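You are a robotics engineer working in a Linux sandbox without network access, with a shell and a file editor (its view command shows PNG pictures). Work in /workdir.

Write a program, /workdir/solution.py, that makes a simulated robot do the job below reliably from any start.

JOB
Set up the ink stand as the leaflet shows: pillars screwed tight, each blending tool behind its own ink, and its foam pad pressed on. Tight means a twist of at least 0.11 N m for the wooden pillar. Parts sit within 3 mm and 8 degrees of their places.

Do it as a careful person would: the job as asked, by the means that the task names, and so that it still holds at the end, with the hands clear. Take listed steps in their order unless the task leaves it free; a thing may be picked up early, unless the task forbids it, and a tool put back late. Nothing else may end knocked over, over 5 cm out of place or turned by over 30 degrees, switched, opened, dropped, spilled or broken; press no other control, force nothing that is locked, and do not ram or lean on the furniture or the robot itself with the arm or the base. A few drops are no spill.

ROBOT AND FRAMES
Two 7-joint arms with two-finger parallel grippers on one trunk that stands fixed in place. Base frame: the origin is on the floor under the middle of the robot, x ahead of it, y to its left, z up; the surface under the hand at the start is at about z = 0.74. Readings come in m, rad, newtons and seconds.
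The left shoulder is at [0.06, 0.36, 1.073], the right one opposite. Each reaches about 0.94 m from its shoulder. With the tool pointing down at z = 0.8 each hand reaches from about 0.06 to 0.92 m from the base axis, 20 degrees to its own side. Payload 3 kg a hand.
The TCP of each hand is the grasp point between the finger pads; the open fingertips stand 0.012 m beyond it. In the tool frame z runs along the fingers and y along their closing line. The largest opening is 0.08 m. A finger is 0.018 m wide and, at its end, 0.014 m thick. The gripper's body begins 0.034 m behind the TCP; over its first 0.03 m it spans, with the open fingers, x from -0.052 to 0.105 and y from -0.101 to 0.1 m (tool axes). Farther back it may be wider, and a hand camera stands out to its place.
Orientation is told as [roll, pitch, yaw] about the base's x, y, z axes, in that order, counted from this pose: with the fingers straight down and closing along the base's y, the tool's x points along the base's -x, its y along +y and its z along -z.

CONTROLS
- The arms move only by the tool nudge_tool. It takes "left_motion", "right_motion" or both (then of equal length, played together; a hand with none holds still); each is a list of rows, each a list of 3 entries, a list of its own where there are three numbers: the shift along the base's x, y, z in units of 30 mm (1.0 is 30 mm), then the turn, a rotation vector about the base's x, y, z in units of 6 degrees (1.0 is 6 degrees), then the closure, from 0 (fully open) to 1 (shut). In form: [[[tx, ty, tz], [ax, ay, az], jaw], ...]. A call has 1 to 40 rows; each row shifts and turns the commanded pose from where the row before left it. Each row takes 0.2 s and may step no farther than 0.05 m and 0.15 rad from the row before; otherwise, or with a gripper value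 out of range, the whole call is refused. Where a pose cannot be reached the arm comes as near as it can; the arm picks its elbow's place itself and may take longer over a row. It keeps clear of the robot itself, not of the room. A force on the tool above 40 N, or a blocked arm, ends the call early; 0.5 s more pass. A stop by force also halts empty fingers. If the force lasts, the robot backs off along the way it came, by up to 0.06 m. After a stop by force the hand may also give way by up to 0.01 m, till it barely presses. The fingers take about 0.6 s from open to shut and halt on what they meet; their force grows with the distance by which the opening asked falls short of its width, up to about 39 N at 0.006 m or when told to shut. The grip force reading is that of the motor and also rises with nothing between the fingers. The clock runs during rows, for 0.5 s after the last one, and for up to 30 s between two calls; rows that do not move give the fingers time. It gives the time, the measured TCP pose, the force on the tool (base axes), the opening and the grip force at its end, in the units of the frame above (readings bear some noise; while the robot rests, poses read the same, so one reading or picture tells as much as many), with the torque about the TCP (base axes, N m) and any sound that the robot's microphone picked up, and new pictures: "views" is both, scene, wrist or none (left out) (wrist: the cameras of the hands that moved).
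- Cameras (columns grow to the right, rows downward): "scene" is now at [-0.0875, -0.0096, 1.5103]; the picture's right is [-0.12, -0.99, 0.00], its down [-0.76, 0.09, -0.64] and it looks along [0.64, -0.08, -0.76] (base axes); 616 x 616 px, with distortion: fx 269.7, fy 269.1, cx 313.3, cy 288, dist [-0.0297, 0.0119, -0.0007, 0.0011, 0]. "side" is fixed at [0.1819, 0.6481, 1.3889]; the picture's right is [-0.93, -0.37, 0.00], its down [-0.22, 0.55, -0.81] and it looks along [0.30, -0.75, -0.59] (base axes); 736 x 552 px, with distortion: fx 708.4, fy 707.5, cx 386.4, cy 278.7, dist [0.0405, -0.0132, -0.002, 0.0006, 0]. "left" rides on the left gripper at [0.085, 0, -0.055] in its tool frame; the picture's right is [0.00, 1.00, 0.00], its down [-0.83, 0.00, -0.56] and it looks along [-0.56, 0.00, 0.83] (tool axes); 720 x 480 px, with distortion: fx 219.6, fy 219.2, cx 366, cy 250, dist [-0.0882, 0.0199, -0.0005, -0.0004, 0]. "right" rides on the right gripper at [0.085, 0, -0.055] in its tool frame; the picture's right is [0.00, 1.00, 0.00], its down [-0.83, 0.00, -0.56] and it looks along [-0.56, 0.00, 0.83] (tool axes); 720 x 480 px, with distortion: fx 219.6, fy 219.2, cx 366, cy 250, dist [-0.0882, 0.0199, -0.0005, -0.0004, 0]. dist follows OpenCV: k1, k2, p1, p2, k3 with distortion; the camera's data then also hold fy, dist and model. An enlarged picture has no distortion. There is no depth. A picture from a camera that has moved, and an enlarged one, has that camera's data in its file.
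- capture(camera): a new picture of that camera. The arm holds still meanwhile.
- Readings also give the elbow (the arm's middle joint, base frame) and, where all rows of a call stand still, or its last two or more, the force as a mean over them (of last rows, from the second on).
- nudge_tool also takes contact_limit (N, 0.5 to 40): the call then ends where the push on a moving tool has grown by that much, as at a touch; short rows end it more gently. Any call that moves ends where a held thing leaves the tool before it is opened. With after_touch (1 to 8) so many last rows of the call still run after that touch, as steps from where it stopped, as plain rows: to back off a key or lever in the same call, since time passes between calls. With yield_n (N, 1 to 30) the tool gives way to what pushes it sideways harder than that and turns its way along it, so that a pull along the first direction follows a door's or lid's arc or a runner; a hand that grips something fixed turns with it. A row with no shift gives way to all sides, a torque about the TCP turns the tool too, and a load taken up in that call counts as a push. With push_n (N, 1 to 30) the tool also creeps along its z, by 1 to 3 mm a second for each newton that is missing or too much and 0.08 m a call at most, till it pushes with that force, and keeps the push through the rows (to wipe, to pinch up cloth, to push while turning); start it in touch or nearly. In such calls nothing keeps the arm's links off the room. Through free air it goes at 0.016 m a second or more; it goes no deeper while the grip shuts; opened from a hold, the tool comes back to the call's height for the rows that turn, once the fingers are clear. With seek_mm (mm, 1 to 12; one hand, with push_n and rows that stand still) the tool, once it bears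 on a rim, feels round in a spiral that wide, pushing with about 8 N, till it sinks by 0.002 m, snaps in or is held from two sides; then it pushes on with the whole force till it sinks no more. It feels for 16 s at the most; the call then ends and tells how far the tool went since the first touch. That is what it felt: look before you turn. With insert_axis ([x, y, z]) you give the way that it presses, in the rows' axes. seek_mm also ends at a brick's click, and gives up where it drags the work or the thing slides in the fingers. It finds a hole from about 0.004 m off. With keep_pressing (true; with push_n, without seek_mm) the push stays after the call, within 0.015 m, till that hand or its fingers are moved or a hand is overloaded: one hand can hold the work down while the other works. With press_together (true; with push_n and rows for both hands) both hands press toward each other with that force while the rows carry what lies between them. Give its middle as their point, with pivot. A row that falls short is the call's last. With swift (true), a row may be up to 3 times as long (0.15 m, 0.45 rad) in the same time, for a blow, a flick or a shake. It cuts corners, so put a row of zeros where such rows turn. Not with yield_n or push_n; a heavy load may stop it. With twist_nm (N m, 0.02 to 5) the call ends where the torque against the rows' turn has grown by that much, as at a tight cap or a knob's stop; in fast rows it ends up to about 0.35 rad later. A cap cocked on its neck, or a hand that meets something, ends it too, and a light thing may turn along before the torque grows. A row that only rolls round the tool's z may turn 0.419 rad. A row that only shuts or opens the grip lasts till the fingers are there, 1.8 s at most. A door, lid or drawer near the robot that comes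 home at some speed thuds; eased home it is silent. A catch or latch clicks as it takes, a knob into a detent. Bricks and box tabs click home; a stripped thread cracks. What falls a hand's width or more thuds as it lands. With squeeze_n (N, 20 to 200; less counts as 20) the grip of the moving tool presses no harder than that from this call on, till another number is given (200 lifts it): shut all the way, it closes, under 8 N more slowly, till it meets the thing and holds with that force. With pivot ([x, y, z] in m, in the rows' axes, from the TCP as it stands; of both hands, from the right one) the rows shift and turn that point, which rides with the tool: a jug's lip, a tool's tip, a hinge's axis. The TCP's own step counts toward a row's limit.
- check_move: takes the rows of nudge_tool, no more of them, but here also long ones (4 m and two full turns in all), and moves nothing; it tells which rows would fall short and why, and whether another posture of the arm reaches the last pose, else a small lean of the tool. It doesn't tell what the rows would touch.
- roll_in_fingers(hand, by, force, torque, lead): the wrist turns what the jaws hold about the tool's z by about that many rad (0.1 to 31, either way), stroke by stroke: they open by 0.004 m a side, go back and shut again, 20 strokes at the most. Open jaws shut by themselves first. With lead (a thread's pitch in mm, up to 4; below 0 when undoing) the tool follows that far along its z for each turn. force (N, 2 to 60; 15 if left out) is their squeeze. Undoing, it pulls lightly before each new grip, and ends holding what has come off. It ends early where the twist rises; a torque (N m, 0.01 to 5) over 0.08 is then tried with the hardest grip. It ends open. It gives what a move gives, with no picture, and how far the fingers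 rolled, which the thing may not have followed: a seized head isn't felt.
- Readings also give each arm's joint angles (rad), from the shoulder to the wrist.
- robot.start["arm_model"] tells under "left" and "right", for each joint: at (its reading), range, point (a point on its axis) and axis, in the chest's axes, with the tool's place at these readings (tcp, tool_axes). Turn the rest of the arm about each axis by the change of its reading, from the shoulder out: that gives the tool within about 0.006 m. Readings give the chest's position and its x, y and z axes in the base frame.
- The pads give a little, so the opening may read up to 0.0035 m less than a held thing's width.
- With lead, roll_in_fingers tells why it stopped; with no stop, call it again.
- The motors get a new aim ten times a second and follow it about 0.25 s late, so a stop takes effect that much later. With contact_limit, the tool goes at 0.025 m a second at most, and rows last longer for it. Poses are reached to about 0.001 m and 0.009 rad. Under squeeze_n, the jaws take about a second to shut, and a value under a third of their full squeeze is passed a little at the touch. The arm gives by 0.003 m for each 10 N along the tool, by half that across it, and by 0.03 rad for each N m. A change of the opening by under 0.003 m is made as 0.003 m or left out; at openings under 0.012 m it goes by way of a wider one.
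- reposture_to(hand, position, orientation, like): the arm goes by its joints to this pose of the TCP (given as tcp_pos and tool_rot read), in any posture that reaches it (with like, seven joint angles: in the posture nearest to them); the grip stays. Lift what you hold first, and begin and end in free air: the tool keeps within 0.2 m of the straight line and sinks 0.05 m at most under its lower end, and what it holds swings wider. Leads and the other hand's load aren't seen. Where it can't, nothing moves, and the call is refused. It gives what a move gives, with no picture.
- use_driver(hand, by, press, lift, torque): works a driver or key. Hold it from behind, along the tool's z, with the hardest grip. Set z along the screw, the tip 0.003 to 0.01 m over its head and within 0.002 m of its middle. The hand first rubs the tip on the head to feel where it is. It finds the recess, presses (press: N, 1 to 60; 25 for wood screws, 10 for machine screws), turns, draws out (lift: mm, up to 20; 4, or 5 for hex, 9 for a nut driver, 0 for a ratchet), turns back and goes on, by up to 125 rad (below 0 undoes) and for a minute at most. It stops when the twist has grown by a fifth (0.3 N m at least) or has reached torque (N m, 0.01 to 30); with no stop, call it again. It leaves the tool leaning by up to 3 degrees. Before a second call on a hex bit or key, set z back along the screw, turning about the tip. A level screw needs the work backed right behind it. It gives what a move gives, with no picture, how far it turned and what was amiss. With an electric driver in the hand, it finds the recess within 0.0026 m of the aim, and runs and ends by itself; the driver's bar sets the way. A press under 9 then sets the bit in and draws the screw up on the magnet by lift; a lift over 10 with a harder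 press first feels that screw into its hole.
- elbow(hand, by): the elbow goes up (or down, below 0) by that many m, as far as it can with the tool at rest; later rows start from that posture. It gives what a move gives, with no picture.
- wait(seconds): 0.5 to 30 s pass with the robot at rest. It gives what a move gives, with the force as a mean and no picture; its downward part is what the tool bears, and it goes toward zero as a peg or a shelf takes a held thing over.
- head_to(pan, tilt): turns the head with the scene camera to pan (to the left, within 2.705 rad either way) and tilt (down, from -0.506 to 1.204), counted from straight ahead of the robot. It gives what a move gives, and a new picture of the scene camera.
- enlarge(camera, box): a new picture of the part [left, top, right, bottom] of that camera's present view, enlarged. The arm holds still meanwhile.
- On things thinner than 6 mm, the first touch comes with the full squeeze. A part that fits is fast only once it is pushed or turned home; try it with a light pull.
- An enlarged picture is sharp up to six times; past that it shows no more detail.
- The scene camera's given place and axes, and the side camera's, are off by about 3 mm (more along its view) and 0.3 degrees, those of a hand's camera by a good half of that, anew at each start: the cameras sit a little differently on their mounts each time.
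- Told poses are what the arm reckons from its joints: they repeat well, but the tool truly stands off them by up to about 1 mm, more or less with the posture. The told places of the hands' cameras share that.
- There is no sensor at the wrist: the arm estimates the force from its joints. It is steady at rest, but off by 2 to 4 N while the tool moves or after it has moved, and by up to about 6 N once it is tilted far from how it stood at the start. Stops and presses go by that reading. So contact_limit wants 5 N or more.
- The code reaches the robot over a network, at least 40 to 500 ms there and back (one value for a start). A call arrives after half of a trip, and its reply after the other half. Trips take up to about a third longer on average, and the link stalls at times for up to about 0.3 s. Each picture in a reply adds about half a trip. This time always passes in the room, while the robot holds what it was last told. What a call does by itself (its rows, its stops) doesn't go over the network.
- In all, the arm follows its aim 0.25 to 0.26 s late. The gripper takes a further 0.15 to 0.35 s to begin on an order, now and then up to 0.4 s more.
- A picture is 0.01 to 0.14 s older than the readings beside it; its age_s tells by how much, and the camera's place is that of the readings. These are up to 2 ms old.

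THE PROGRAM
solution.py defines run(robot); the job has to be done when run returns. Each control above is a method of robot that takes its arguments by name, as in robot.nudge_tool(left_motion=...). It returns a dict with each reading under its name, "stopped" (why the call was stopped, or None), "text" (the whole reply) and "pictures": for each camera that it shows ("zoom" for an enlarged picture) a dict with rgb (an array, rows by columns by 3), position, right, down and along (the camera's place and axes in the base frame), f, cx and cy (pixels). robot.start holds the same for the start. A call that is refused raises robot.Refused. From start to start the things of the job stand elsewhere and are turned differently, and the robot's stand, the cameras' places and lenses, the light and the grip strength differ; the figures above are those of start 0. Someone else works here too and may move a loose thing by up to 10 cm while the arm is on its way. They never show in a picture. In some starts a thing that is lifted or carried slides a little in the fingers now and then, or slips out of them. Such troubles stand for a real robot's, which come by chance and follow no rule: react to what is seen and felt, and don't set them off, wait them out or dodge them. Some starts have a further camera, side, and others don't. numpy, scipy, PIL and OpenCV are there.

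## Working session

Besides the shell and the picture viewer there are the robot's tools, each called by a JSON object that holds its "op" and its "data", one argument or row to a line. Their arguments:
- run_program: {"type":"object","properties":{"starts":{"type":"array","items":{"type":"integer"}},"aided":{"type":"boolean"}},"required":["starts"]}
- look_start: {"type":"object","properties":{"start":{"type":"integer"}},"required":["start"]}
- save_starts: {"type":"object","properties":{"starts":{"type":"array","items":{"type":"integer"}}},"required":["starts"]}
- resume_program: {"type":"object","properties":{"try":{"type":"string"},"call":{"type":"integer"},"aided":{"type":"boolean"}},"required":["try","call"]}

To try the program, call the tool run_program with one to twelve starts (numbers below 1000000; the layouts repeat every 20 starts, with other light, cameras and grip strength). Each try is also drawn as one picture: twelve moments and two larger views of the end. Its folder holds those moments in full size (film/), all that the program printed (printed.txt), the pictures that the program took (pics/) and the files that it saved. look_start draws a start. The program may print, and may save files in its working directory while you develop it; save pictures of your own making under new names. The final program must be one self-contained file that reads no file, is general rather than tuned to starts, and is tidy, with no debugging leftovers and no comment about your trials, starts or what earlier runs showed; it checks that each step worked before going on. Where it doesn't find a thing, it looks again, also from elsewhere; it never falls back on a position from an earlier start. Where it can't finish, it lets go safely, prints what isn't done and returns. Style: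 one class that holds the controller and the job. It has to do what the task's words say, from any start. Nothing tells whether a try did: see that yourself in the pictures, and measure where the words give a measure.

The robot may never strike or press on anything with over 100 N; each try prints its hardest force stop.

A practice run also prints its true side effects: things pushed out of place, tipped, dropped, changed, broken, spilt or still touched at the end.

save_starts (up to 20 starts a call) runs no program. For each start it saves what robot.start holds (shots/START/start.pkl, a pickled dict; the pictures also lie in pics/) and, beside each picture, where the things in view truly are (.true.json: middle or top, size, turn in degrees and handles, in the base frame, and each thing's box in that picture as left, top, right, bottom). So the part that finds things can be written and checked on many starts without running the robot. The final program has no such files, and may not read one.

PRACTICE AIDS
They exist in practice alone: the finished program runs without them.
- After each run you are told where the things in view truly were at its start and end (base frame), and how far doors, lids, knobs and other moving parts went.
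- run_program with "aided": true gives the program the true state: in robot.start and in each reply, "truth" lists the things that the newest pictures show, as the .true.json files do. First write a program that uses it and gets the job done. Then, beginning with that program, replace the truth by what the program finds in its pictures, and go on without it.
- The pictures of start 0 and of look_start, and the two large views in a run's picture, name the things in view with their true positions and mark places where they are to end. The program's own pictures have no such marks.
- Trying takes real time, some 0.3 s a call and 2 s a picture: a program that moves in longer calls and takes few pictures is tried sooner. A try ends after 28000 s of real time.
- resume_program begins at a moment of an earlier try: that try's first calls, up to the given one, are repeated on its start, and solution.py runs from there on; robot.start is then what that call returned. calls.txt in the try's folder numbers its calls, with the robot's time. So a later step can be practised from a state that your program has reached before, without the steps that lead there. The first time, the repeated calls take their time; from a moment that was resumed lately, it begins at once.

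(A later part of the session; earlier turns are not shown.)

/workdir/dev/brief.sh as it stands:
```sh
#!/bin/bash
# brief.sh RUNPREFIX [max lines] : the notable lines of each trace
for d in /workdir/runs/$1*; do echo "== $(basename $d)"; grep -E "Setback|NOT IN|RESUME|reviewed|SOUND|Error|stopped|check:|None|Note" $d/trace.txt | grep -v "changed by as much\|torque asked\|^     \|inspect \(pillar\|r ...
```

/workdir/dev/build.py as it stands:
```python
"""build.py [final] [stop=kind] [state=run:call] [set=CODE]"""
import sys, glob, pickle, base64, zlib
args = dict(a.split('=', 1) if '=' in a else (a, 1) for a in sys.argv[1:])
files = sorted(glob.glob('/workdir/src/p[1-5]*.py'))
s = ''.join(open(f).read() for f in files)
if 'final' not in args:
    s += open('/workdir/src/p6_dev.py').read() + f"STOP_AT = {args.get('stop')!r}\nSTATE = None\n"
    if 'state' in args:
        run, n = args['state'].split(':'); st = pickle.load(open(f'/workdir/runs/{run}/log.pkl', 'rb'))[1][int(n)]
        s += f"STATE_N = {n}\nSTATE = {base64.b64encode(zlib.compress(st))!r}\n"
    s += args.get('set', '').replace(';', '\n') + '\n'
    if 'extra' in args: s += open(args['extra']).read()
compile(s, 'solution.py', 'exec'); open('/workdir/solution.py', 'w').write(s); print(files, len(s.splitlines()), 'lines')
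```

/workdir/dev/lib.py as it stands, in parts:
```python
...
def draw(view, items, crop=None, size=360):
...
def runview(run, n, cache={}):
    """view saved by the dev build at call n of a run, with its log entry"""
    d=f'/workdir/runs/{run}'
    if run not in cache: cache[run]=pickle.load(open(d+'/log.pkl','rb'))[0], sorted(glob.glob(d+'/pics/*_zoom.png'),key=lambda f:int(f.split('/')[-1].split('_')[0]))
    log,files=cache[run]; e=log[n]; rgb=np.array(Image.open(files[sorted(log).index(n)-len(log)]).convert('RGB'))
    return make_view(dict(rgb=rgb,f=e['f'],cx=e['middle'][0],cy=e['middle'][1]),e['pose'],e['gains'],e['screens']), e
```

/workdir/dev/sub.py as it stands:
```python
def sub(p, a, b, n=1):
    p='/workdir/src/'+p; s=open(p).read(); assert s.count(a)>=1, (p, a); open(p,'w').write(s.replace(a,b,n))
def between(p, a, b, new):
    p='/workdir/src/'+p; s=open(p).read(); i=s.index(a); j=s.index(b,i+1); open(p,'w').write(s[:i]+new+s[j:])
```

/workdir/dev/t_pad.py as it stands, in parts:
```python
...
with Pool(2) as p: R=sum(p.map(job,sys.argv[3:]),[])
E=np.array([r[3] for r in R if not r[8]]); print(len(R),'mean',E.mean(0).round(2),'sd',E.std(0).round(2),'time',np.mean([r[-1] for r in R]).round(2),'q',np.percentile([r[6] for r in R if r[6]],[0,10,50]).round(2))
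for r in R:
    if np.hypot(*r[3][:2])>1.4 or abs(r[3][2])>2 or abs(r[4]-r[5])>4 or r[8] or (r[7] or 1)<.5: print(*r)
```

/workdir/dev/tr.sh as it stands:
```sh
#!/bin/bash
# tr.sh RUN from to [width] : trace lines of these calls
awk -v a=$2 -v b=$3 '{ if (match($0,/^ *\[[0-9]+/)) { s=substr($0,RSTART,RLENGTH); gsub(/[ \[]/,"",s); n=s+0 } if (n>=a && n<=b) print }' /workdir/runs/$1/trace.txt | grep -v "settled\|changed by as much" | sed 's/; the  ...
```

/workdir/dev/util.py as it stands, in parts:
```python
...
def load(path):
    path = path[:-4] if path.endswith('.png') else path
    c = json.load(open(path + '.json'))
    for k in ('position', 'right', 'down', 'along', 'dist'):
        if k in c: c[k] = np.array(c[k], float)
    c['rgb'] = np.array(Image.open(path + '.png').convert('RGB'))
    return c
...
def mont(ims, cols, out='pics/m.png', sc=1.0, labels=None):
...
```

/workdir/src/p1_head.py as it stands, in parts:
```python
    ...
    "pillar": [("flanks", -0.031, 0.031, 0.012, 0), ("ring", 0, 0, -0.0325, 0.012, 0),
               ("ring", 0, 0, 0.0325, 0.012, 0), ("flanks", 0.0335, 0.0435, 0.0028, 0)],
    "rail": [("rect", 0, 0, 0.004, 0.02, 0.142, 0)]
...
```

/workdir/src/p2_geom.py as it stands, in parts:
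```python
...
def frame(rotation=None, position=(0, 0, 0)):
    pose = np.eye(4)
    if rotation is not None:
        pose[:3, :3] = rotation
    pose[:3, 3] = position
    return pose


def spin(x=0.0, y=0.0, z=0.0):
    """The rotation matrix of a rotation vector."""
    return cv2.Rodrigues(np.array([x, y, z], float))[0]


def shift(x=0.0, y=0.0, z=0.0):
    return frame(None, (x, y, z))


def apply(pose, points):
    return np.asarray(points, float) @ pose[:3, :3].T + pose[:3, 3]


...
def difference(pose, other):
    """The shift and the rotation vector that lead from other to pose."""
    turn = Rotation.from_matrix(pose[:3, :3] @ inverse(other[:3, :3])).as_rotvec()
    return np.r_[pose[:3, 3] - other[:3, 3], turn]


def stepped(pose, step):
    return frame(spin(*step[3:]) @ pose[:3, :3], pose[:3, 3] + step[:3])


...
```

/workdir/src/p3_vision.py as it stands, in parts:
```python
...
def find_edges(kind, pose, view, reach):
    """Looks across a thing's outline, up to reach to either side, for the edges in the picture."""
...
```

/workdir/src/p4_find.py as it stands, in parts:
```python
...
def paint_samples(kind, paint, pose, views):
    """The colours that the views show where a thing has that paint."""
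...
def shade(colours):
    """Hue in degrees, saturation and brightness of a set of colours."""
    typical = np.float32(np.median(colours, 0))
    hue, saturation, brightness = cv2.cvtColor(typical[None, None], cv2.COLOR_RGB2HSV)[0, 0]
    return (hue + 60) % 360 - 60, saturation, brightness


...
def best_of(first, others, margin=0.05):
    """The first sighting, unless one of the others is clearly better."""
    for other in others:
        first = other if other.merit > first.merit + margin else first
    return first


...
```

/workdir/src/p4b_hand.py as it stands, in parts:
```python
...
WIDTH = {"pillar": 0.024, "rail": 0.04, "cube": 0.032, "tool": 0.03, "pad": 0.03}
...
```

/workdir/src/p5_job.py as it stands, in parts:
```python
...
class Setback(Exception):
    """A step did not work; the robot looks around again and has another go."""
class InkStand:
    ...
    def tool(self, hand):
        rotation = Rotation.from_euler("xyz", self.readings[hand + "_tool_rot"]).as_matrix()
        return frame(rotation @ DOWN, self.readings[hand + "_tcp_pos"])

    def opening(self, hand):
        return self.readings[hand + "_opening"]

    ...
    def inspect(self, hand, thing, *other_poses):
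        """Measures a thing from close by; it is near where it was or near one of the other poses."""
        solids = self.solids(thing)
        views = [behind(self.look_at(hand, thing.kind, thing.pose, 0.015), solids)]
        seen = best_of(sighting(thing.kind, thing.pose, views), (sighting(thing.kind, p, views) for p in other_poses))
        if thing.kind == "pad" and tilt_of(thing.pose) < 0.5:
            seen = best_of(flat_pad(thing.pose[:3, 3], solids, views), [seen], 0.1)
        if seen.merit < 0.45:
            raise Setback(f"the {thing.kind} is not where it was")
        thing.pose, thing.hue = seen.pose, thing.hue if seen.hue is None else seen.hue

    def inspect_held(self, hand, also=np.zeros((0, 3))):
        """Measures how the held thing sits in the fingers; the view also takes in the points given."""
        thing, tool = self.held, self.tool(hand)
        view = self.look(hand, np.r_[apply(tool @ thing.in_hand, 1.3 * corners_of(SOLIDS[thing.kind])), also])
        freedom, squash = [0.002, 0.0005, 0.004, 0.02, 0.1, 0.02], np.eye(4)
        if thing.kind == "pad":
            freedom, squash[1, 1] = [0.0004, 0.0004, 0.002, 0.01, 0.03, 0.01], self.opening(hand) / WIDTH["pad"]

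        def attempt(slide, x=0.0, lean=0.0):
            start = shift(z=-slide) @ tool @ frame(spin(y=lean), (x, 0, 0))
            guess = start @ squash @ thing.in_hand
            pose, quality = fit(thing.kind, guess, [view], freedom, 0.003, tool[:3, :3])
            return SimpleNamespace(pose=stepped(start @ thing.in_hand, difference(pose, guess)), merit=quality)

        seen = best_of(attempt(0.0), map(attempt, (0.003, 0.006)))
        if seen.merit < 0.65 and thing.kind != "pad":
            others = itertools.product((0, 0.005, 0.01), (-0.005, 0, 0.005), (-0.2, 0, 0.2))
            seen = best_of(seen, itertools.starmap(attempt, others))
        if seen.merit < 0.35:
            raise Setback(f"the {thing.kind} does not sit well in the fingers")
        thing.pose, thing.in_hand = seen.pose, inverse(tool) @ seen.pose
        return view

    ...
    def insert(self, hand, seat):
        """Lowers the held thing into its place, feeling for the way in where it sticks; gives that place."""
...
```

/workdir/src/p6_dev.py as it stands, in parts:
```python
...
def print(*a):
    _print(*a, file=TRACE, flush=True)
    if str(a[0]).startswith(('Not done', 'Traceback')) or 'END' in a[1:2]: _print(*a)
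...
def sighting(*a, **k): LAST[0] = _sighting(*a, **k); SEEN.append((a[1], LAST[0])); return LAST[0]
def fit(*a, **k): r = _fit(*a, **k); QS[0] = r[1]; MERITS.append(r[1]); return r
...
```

```bash
cd /workdir && python dev/build.py state=014_start7:115 stop=tool; sed -i 's/E=np.array(\[r\[3\]/R=[r if r[6] else r[:6]+(1,1)+r[8:] for r in R]; E=np.array([r[3]/; s/(r\[7\] or 1)<.5/r[7]<.7/; s/>1.4 or/>1.9 or/' dev/t_pad.py; for k in cube tool pad; do OMP_NUM_THREADS=1 python dev/t_pad.py inspect $k 014_start{1,2,3,4,6,7,9,10}; done
```

```text
['/workdir/src/p1_head.py', '/workdir/src/p2_geom.py', '/workdir/src/p3_vision.py', '/workdir/src/p4_find.py', '/workdir/src/p4b_hand.py', '/workdir/src/p5_job.py'] 1666 lines
88 mean [0.12 0.32 0.36] sd [0.6  0.69 0.37] time 0.11 q [0.1  0.88 0.9 ]
014_start4 294 brown [-0.3  0.2  0.3] 0.0 0 1 1 SETBACK 0.0
014_start7 119 green [0.6 0.8 0.3] 23.5 23 0.9 0.5  0.4
014_start7 342 blue [0.  0.6 2.9] 14.0 0 0.28 0.28 SETBACK 0.1
014_start9 111 blue [ 8.5 65.6  1.2] 0.4 0 0.1 0.08 SETBACK 0.1
80 mean [ 0.88 -0.63 -0.74] sd [0.46 0.64 0.58] time 0.05 q [0.93 0.96 0.98]
014_start1 258 red [ 2.   0.3 -1.6] 1.3 0 0.99 0.99  0.1
014_start1 338 blue [ 1.8  0.7 -1.5] 1.3 0 0.97 0.97  0.1
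014_start4 380 yellow [ 0.6 -2.  -0.7] 1.2 0 0.99 0.99  0.1
014_start4 399 green [ 0.3 -1.9 -1.1] 1.4 0 0.98 0.98  0.1
014_start7 383 red [ 1.4 -1.3 -1.6] 1.1 0 0.99 0.99  0.1
014_start10 304 blue [ 1.6 -1.3 -0.3] 1.2 0 0.99 0.99  0.0
014_start10 324 blue [ 1.9 -0.6 -1.1] 1.4 0 0.99 0.99  0.0
014_start10 328 brown [ 1.4 -1.5 -0.5] 1.5 0 0.97 0.97  0.0
125 mean [ 0.39 -0.29 -0.64] sd [0.63 0.65 0.74] time 0.49 q [0.79 0.89 0.92]
014_start4 625 yellow [-1.6 -1.1 -1.4] 0.0 0 0.92 0.92  0.5
```

{"op": "resume_program", "data": {
  "try": "014_start7",
  "call": 115,
  "aided": true
}}

```text
start 7: the program ran to its end; ended at 675 s after 150 calls; force stops 0; side effects: none; picture: runs/015_start7/film.png
truly, at the start (base frame, m): five hole rail middle [0.555, -0.08, 0.764], turned -90.0 degrees; brown ink cube middle [0.337, -0.292, 0.76], turned 170.0 degrees; brown blending tool middle [0.49, 0.175, 0.793], turned -90.0 degrees; brown foam pad middle [0.422, 0.185, 0.755], turned 116.0 degrees; blue ink cube middle [0.324, -0.055, 0.76], turned -167.0 degrees; blue blending tool middle [0.55, 0.15, 0.793], turned -90.0 degrees; blue foam pad middle [0.335, 0.22, 0.755], turned -90.0 degrees; green ink cube middle [0.485, -0.463, 0.755], turned 90.0 degrees; green blending tool middle [0.55, 0.2, 0.793], turned -90.0 degrees; green foam pad middle [0.405, 0.25, 0.755], turned -90.0 degrees; red ink cube middle [0.299, -0.111, 0.76], turned -18.0 degrees; red blending tool middle [0.49, 0.225, 0.793], turned -90.0 degrees; red foam pad middle [0.335, 0.16, 0.755], turned -90.0 degrees; yellow ink cube middle [0.362, -0.44, 0.76], turned 57.0 degrees; yellow blending tool middle [0.55, 0.25, 0.793], turned -90.0 degrees; yellow foam pad middle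 [0.417, 0.117, 0.755], turned 77.0 degrees
truly, at the end (base frame, m): five hole rail middle [0.454, -0.081, 0.838], turned -90.0 degrees; brown ink cube middle [0.391, 0.006, 0.771], turned 90.0 degrees; brown blending tool middle [0.489, 0.174, 0.793], turned -90.0 degrees; brown foam pad middle [0.421, 0.184, 0.755], turned 116.0 degrees; blue ink cube middle [0.391, -0.038, 0.771], turned -179.0 degrees; blue blending tool middle [0.549, 0.149, 0.793], turned -90.0 degrees; blue foam pad middle [0.334, 0.219, 0.755], turned -90.0 degrees; green ink cube middle [0.392, -0.082, 0.771], turned 0.0 degrees; green blending tool middle [0.549, 0.199, 0.793], turned -90.0 degrees; green foam pad middle [0.404, 0.249, 0.755], turned -90.0 degrees; red ink cube middle [0.392, -0.126, 0.771], turned -91.0 degrees; red blending tool middle [0.489, 0.224, 0.793], turned -90.0 degrees; red foam pad middle [0.334, 0.159, 0.755], turned -90.0 degrees; yellow ink cube middle [0.392, -0.17, 0.771], turned 0.0 degrees; yellow blending tool middle [0.549, 0.249, 0.793], turned -90.0 degrees; yellow foam pad middle [0.416, 0.116, 0.755], turned 77.0 degrees
Traceback (most recent call last):
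  File "solution.py", line 1655, in run
    try: d.run()
         ~~~~~^^
  File "solution.py", line 1536, in run
    self.work()
    ~~~~~~~~~^^
  File "solution.py", line 1528, in work
    self.advance(self.unfinished()[0])
    ~~~~~~~~~~~~^^^^^^^^^^^^^^^^^^^^^^
  File "solution.py", line 1620, in advance
    if kind == STOP_AT: raise KeyError('stop')
                        ^^^^^^^^^^^^^^^^^^^^^^
KeyError: 'stop'

[264 674s cpu86] END ['tool', 'pad']
[265 674s cpu86] END true errors {'rail': [1.8], 'cube': [3.2, 3.2, 2.6, 2.6, 2.6], 'tool': [171.8, 209.3, 295.6, 350.7, 428.2], 'pad': [208.7, 301.8, 349.5, 325.8, 305.8]}
```

```bash
cd /workdir && dev/brief.sh 015; grep -c pushed runs/015_start7/trace.txt; cat > /tmp/a.py <<'E'
import pickle,numpy as np,sys
for run in sys.argv[1:]:
    log=pickle.load(open(f'/workdir/runs/{run}/log.pkl','rb'))[0]; ns=sorted(log); T0=log[ns[0]]['truth']; last=None; out=[]
    for n in ns:
        T=log[n]['truth']; d=np.array([np.array(T[k]['centre'])-T0[k]['centre'] for k in T0 if k in T])*1000; d=d[np.abs(d).max(1)<4]
        if len(d)<3: break
        m=tuple(np.median(d,0).round()[:2].tolist())
        if m!=last: out.append((n,m)); last=m
    print(run,out)
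E
python /tmp/a.py 014_start{1,2,3,4,6,7,9,10} 015_start7; python - <<'E'
import pickle
for r in ('014_start7','015_start7','014_start2'):
    st=pickle.load(open(f'/workdir/runs/{r}/log.pkl','rb'))[1]
    print([(n,pickle.loads(s)['readings']['chest position']) for n,s in list(st.items())[::4]])
E
```

```text
== 015_start7
Setback: the right arm falls short
    if kind == STOP_AT: raise KeyError('stop')
KeyError: 'stop'
0
014_start1 [(5, (0.0, 0.0))]
014_start2 [(5, (0.0, 0.0))]
014_start3 [(5, (0.0, 0.0))]
014_start4 [(5, (0.0, 0.0))]
014_start6 [(5, (0.0, 0.0))]
014_start7 [(5, (0.0, 0.0)), (60, (-1.0, -1.0))]
014_start9 [(5, (0.0, 0.0))]
014_start10 [(5, (0.0, 0.0)), (116, (0.0, -1.0)), (313, (0.0, 0.0))]
015_start7 [(117, (0.0, 0.0))]
[(36, [-0.0001, 0.0, 1.073]), (115, [0.0, 0.0, 1.073]), (276, [0.0, 0.0, 1.073]), (362, [-0.0001, 0.0, 1.073]), (445, [0.0, 0.0, 1.073]), (540, [0.0, 0.0, 1.073])]
[(128, [0.0, 0.0, 1.073]), (225, [0.0, 0.0, 1.073])]
[(36, [-0.0001, 0.0001, 1.073]), (130, [0.0, 0.0001, 1.073]), (204, [0.0, 0.0001, 1.073]), (285, [0.0, 0.0001, 1.073]), (387, [0.0, 0.0001, 1.073])]
```

```bash
cd /workdir && awk '/^\[4[0-9] /{p=1} /^\[6[2-9] /{p=0} p' runs/014_start7/trace.txt | sed 's/ cpu[0-9]*//; s/, / /g' | cut -c1-170; grep -h -A3 "held pillar" runs/014_*/trace.txt | grep "seat shift" | sed 's/.*shift//; s/, / /g' | cut -d' ' -f2-4 | tr '\n' ';'; echo; grep -h -B4 "rolled.*strokes': [6789]" runs/014_*/trace.txt | grep "release at" | sed 's/.*release at//; s/, / /g' | cut -c1-75
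```

```text
[41 97s] inspect pillar 0.95 None [556.5 -305.1 781.8] tilt 0.4 yaw -0.0 
[43 97s] plan pillar 0 right cost 2.4 final True open 0.036 pick [556.5 -305.1 806.6] rpy [0.0 0.0 0.0] place [455.4 48.2 825.3] rpy [-0.0 -0.1 15.0]
[49 107s] held pillar [0.92 0.92] open 0.0238 change [-0.9 -0.0 0.2] [-0.2 2.1 0.0] 
[49 107s] seat shift [-0.3 0.2 -0.1 0.0 0.0 -0.5] q 0.99
[52 111s] settled 2 [-0.0 -0.0 0.2 4.2 0.5 -1.8]
  [53] nudge_tool stopped: stopped in row 1 (right hand): the force on the tool changed by as much as was asked
  [54] pushed [0.4555 0.0485 0.8286] [9.3 -1.6 8.9] [0.6 1.19 8.69]
[54 130s] release at [456.7 49.2 803.6] tilt 0.5 yaw 29.9 [9.3 -1.6 8.9] [0.304 0.501 0.476 2.161 -0.468 0.532 0.609]
  [57] rolled {'fingers rolled': 17.802 'strokes': 7} [0.4552 0.0473 0.8228] [0.03 0.04 0.03]
  [58] roll_in_fingers stopped: the twist at the wrist rose to the torque asked for
  [58] rolled {'fingers rolled': 6.789 'strokes': 5} [0.4548 0.0472 0.8221] [0.08 0.25 0.08]
[60 247s] inspect pillar 0.92 None [454.9 47.9 800.7] tilt 0.1 yaw 30.0 
[60 247s] IN PLACE pillar [-0.3 -0.5 0.0] 0.1
[60 247s] ADVANCE pillar
[-0.3 0.3 0.2;[0.1 0.5 0.2;[-0.0 0.1 0.1;[-0.3 -1.1 -0.1;[0.4 0.2 0.1;[0.0 0.5 0.1;[0.2 0.1 -0.0;[-0.1 -0.1 -0.0;[-0.2 -0.4 -0.3;[0.2 -0.3 0.1;[-0.1 0.2 -0.0;[0.2 -0.4 -0.0;[-0.3 0.2 -0.1;[-0.0 -1.0 0.1;[-0.3 -0.1 -0.1;[-0.1 -0.3 0.1;
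 [554.9 98.3 804.7] tilt 0.1 yaw -45.1 [-1.6 0.2 8.0] [0.922 0.705 -0.202 1
 [555.0 -157.6 804.8] tilt 0.3 yaw -30.0 [-0.7 -0.1 1.1] [-0.007 0.405 0.36
 [604.5 99.9 805.1] tilt 0.4 yaw -44.7 [-2.6 1.5 7.7] [0.801 0.803 -0.131 1
 [604.3 -157.4 805.1] tilt 0.4 yaw -44.9 [0.4 5.0 1.1] [0.084 0.489 0.26 2.
 [607.2 149.9 804.1] tilt 0.3 yaw 29.9 [1.7 3.2 3.9] [0.529 0.92 0.304 1.34
 [604.6 -105.1 804.6] tilt 0.4 yaw 0.5 [-0.3 2.7 -1.4] [0.08 0.546 0.347 2.
 [555.8 149.0 805.6] tilt 0.2 yaw 29.6 [0.4 -0.7 2.1] [0.583 0.815 0.264 1.
 [555.7 -107.1 805.6] tilt 0.4 yaw -15.0 [-0.7 0.1 2.7] [0.04 0.463 0.412 2
 [455.6 147.1 804.1] tilt 0.3 yaw -14.8 [0.5 -0.3 1.5] [-0.147 0.25 0.572 2
 [453.4 -109.2 804.4] tilt 0.6 yaw -29.6 [-2.1 0.6 0.8] [0.251 0.672 0.637 
 [504.8 49.1 804.8] tilt 0.3 yaw -44.8 [-0.4 -0.3 1.5] [-0.129 0.81 0.911 1
 [506.9 -208.1 804.3] tilt 0.4 yaw 0.4 [0.6 0.4 -0.1] [0.981 0.307 -0.588 2
 [456.7 49.2 803.6] tilt 0.5 yaw 29.9 [9.3 -1.6 8.9] [0.304 0.501 0.476 2.1
 [455.0 -206.9 804.4] tilt 0.2 yaw -60.2 [0.3 1.2 1.6] [0.904 0.183 -0.482 
 [555.2 149.1 805.3] tilt 0.4 yaw 29.7 [1.8 -2.0 8.0] [0.564 0.824 0.293 1.
 [554.9 -105.5 804.9] tilt 0.2 yaw -0.1 [-1.8 2.4 8.3] [0.058 0.449 0.386 2
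```

```bash
cd /workdir && cat > /tmp/a.py <<'E'
import sys,re; sys.path.insert(0,'/workdir/dev')
from lib import *
ims=[]
for run in ['014_start%d'%k for k in (1,2,3,6,7,9,10)]:
    plan=''
    for l in open(f'runs/{run}/trace.txt'):
        if ' plan ' in l: plan=l
        m=re.match(r'\[(\d+) .*held pillar \[',l)
        if m and 'final True' in plan:
            v,e=runview(run,int(m.group(1))); tool=e['tool']
            t=min((SimpleNamespace(**t) for t in e['things'] if t['kind']=='pillar' and 'in_hand' in t and t['seat'] is None),key=lambda t:t.in_hand[2,2])
            g=tool@t.in_hand; p,q=fit('pillar',g,[v],[0.002, 0.0005, 0.004, 0.02, 0.1, 0.02],.003,tool[:3,:3])
            p2,q2=fit('pillar',g,[v],[0.0002, 0.0005, 0.0003, 0.005, 0.002, 0.02],.003,tool[:3,:3])
            f=find_edges('pillar',p2,v,.0012); loc=apply(inverse(tool),f.points)
            print(round(q,2),round(q2,2),(difference(inverse(tool)@p,t.in_hand)*1000).round(1)[[0,2,4]],[(k,s,float(round(np.median(f.offset[w])*1000,2))) for k in range(5) for s in (1,-1) for w in [(f.index==k)&(loc[:,0]*s>0)] if w.any()])
            ims.append(draw(v,[('pillar',p2)],(apply(p,[0,0,.012]),.04),400)); break
mont(ims[:3],3)
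E
OMP_NUM_THREADS=1 python /tmp/a.py
```

```text
0.93 0.9 [-0.6 -0.5 30.8] [(0, 1, 0.03), (1, 1, -0.02), (1, -1, 0.21), (2, 1, -0.29), (2, -1, 0.6), (3, -1, 0.12)]
0.94 0.86 [-1.3 -0.  41.4] [(0, 1, -0.14), (1, 1, -0.07), (1, -1, 0.42), (2, 1, -0.27), (2, -1, 0.6), (3, -1, -0.01)]
0.96 0.95 [ 0.4 -0.4  2.5] [(0, 1, -0.03), (1, 1, 0.25), (1, -1, 0.47), (2, 1, -0.02), (2, -1, 0.14), (3, -1, 0.15)]
0.95 0.94 [-0.1 -0.2 28.4] [(0, 1, 0.1), (1, 1, 0.29), (1, -1, -0.03), (2, 1, -0.04), (2, -1, 0.28), (3, -1, 0.1)]
0.92 0.89 [-0.9  0.2 37.4] [(0, 1, -0.13), (1, 1, 0.18), (2, 1, -0.07), (2, -1, 0.21), (3, 1, -0.04)]
0.95 0.92 [ 0.3 -0.6  2.3] [(0, 1, -0.13), (1, 1, 0.17), (1, -1, 0.05), (2, 1, -0.17), (2, -1, 0.27), (3, 1, 0.1)]
0.94 0.84 [-0.7 -0.6 33.6] [(0, 1, 0.06), (1, 1, -0.11), (1, -1, 0.3), (2, 1, -0.49), (2, -1, 0.85), (3, 1, -0.1), (3, -1, 0.13)]
```

View /workdir/pics/m.png

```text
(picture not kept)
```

```bash
cd /workdir && sed -i 's/("ring", 0, 0, 0.0325, 0.012, 0), ("flanks", 0.0335/("ring", 0, 0, 0.0335, 0.012, 0), ("flanks", 0.0335/' src/p1_head.py && OMP_NUM_THREADS=1 python /tmp/a.py | cut -c1-40; dev/tr.sh 015_start7 115 190 200 | grep -v "^     " | grep -B5 -A6 Setback | cut -c1-170; cat > /tmp/b.py <<'E'
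import sys,re; sys.path.insert(0,'/workdir/dev')
from lib import *
v,e=runview('014_start7',119); t=[t for t in e['things'] if t['kind']=='cube' and t['pose'][1,3]<-.45 and t['pose'][0,3]>.45][0]
s=sighting('cube',t['pose'],[v]); print([(p,np.round(shade(paint_samples('cube',p,s.pose,[v])),2)) for p in ('ink','white')])
E
python /tmp/b.py
```

```text
0.93 0.94 [-1.1  0.6 24.5] [(0, 1, 0.05)
0.93 0.92 [-0.5  0.4 -1.6] [(0, 1, -0.15
0.97 0.87 [-0.   0.7 -3.8] [(0, 1, -0.02
0.94 0.88 [-0.6  1.  22.1] [(0, 1, 0.08)
0.91 0.83 [-1.3  1.3 30.6] [(0, 1, -0.14
0.96 0.93 [-0.2  0.5 -4.1] [(0, 1, -0.16
0.94 0.94 [-1.1  0.5 26.2] [(0, 1, 0.07)
[128 436s] survey [93.8 278.1 44.0]
[128 436s] ADVANCE cube
[131 468s] plan cube 4 right cost 2.8 final True open 0.044 pick [358.9 -445.2 775.8] rpy [0.0 -17.0 57.0] place [387.4 -167.7 786.8] rpy [0.0 -17.1 -0.1]
[133 473s] inspect cube 0.91 46 [362.5 -440.7 759.8] tilt 0.2 yaw 57.4 | yellow err [0.5 0.3 -0.2] t0
[135 473s] plan cube 4 right cost 1.9 final True open 0.044 pick [359.4 -445.5 775.4] rpy [-0.0 -17.0 57.4] place [387.4 -167.7 786.8] rpy [0.0 -17.1 -0.1]
Setback: the right arm falls short
[143 488s] held cube [0.84 0.84] open 0.0316 change [-0.2 -0.1 -0.5] [-0.2 -0.0 -0.0] | yellow err [0.6 0.5 0.1] t0
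[145 491s] release at [362.1 -440.6 760.0] tilt 0.1 yaw 57.4 [1.8 -0.2 1.0] [1.744 -0.389 -2.145 2.951 0.48 -0.079 -1.925]
[161 516s] survey [93.9 277.9 44.0]
[161 516s] ADVANCE cube
[164 549s] plan cube 0 right cost 3.0 final True open 0.044 pick [336.3 -297.9 775.5] rpy [0.0 -17.0 80.3] place [387.7 8.3 786.8] rpy [0.0 -17.1 -0.1]
[166 556s] inspect cube 0.9 20 [337.2 -292.1 760.0] tilt 0.3 yaw 79.8 | brown err [0.2 0.9 0.0] t0
[('ink', array([141.39,   0.11, 159.92], dtype=float32)), ('white', array([52.81,  0.07, 59.06], dtype=float32))]
```

```bash
cd /workdir && PYTHONPATH=dev python - <<'E'
from sub import *
sub('p1_head.py','("ring", 0, 0, 0.0335, 0.012, 0), ("flanks", 0.0335','("ring", 0, 0, 0.0332, 0.012, 0), ("flanks", 0.0335')
between('p5_job.py','''        if seen.merit < 0.45:
            raise Setback(f"the {thing.kind} is not where''','''    def inspect_held''','''        if seen.merit < 0.45 and seen.quality < 0.75:
            raise Setback(f"the {thing.kind} is not where it was")
        thing.pose = seen.pose
        if seen.hue is not None and seen.merit > 0.8 * seen.quality:
            thing.hue = seen.hue

''')
between('p5_job.py','''        freedom, squash = [''','''        if seen.merit < 0.35''','''        soft = thing.kind == "pad"
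        squash = np.diag([1, self.opening(hand) / WIDTH["pad"] if soft else 1, 1, 1])

        def attempt(slide, x=0.0, lean=0.0, swivel=0.03 if soft else 0.1):
            start = shift(z=-slide) @ tool @ frame(spin(y=lean), (x, 0, 0))
            guess = start @ squash @ thing.in_hand
            freedom = [0.0004, 0.0004, 0.002] if soft else [0.002, 0.0005, 0.004]
            pose, quality = fit(thing.kind, guess, [view], freedom + [0.015, swivel, 0.015], 0.003, tool[:3, :3])
            return SimpleNamespace(pose=stepped(start @ thing.in_hand, difference(pose, guess)), merit=quality)

        seen = best_of(attempt(0.0, swivel=0.01), map(attempt, (0.0, 0.003, 0.006)))
        if seen.merit < 0.65 and not soft:
            others = itertools.product((0, 0.005, 0.01), (-0.005, 0, 0.005), (-0.2, 0, 0.2))
            seen = best_of(seen, itertools.starmap(attempt, others))
''')
E
for k in cube tool pad; do OMP_NUM_THREADS=1 python dev/t_pad.py held $k 014_start{1,2,3,4,6,7,9,10} | head -5; done; OMP_NUM_THREADS=1 python dev/mock.py 0 0 7;  python dev/build.py set='PULL=True'
```

```text
48 mean [0.11 0.15 0.42] sd [0.53 0.64 0.44] time 0.1 q [0.8  0.85 0.87]
40 mean [ 0.81 -0.53 -0.51] sd [0.52 0.65 0.49] time 0.1 q [0.87 0.89 0.94]
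014_start4 388 yellow [ 0.6 -1.9 -1.6] 1.2 0 0.95 0.95  0.1
014_start7 375 red [ 2.  -1.1 -1. ] 1.5 1 0.92 0.92  0.1
42 mean [ 0.11 -0.27 -0.13] sd [0.67 0.84 0.71] time 0.1 q [0.68 0.71 0.78]
014_start2 370 brown [ 0.5 -1.2  0.1] 0.3 1 0.68 0.68  0.1
014_start3 442 yellow [0.1 0.  0.6] 0.2 0 0.68 0.68  0.1
014_start4 517 brown [ 1.  -2.7 -2.1] 1.2 1 0.71 0.71  0.1
014_start4 585 blue [-1.9 -1.1 -0.4] 0.3 0 0.79 0.79  0.1
0 FAIL 6s 78 calls: s s s [0])
    ~~~~~~~~~~~~^^^^^^^^^^^^^^^^^^^^^^
  File "/workdir/src/p5_job.py", line 611, in advance
    plan = self.pick(thing, plan)
  File "/workdir/src/p5_job.py", line 430, in pick
    self.inspect(hand, thing)
    ~~~~~~~~~~~~^^^^^^^^^^^^^
  File "/workdir/src/p5_job.py", line 256, in inspect
    if seen.hue is not None and seen.merit > 0.8 * seen.quality:
                                                   ^^^^^^^^^^^^
AttributeError: 'types.SimpleNamespace' object has no attribute 'quality'
 
7 FAIL 4s 56 calls: s [0])
    ~~~~~~~~~~~~^^^^^^^^^^^^^^^^^^^^^^
  File "/workdir/src/p5_job.py", line 611, in advance
    plan = self.pick(thing, plan)
  File "/workdir/src/p5_job.py", line 430, in pick
    self.inspect(hand, thing)
    ~~~~~~~~~~~~^^^^^^^^^^^^^
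  File "/workdir/src/p5_job.py", line 256, in inspect
    if seen.hue is not None and seen.merit > 0.8 * seen.quality:
                                                   ^^^^^^^^^^^^
AttributeError: 'types.SimpleNamespace' object has no attribute 'quality'
 
['/workdir/src/p1_head.py', '/workdir/src/p2_geom.py', '/workdir/src/p3_vision.py', '/workdir/src/p4_find.py', '/workdir/src/p4b_hand.py', '/workdir/src/p5_job.py'] 1666 lines
```

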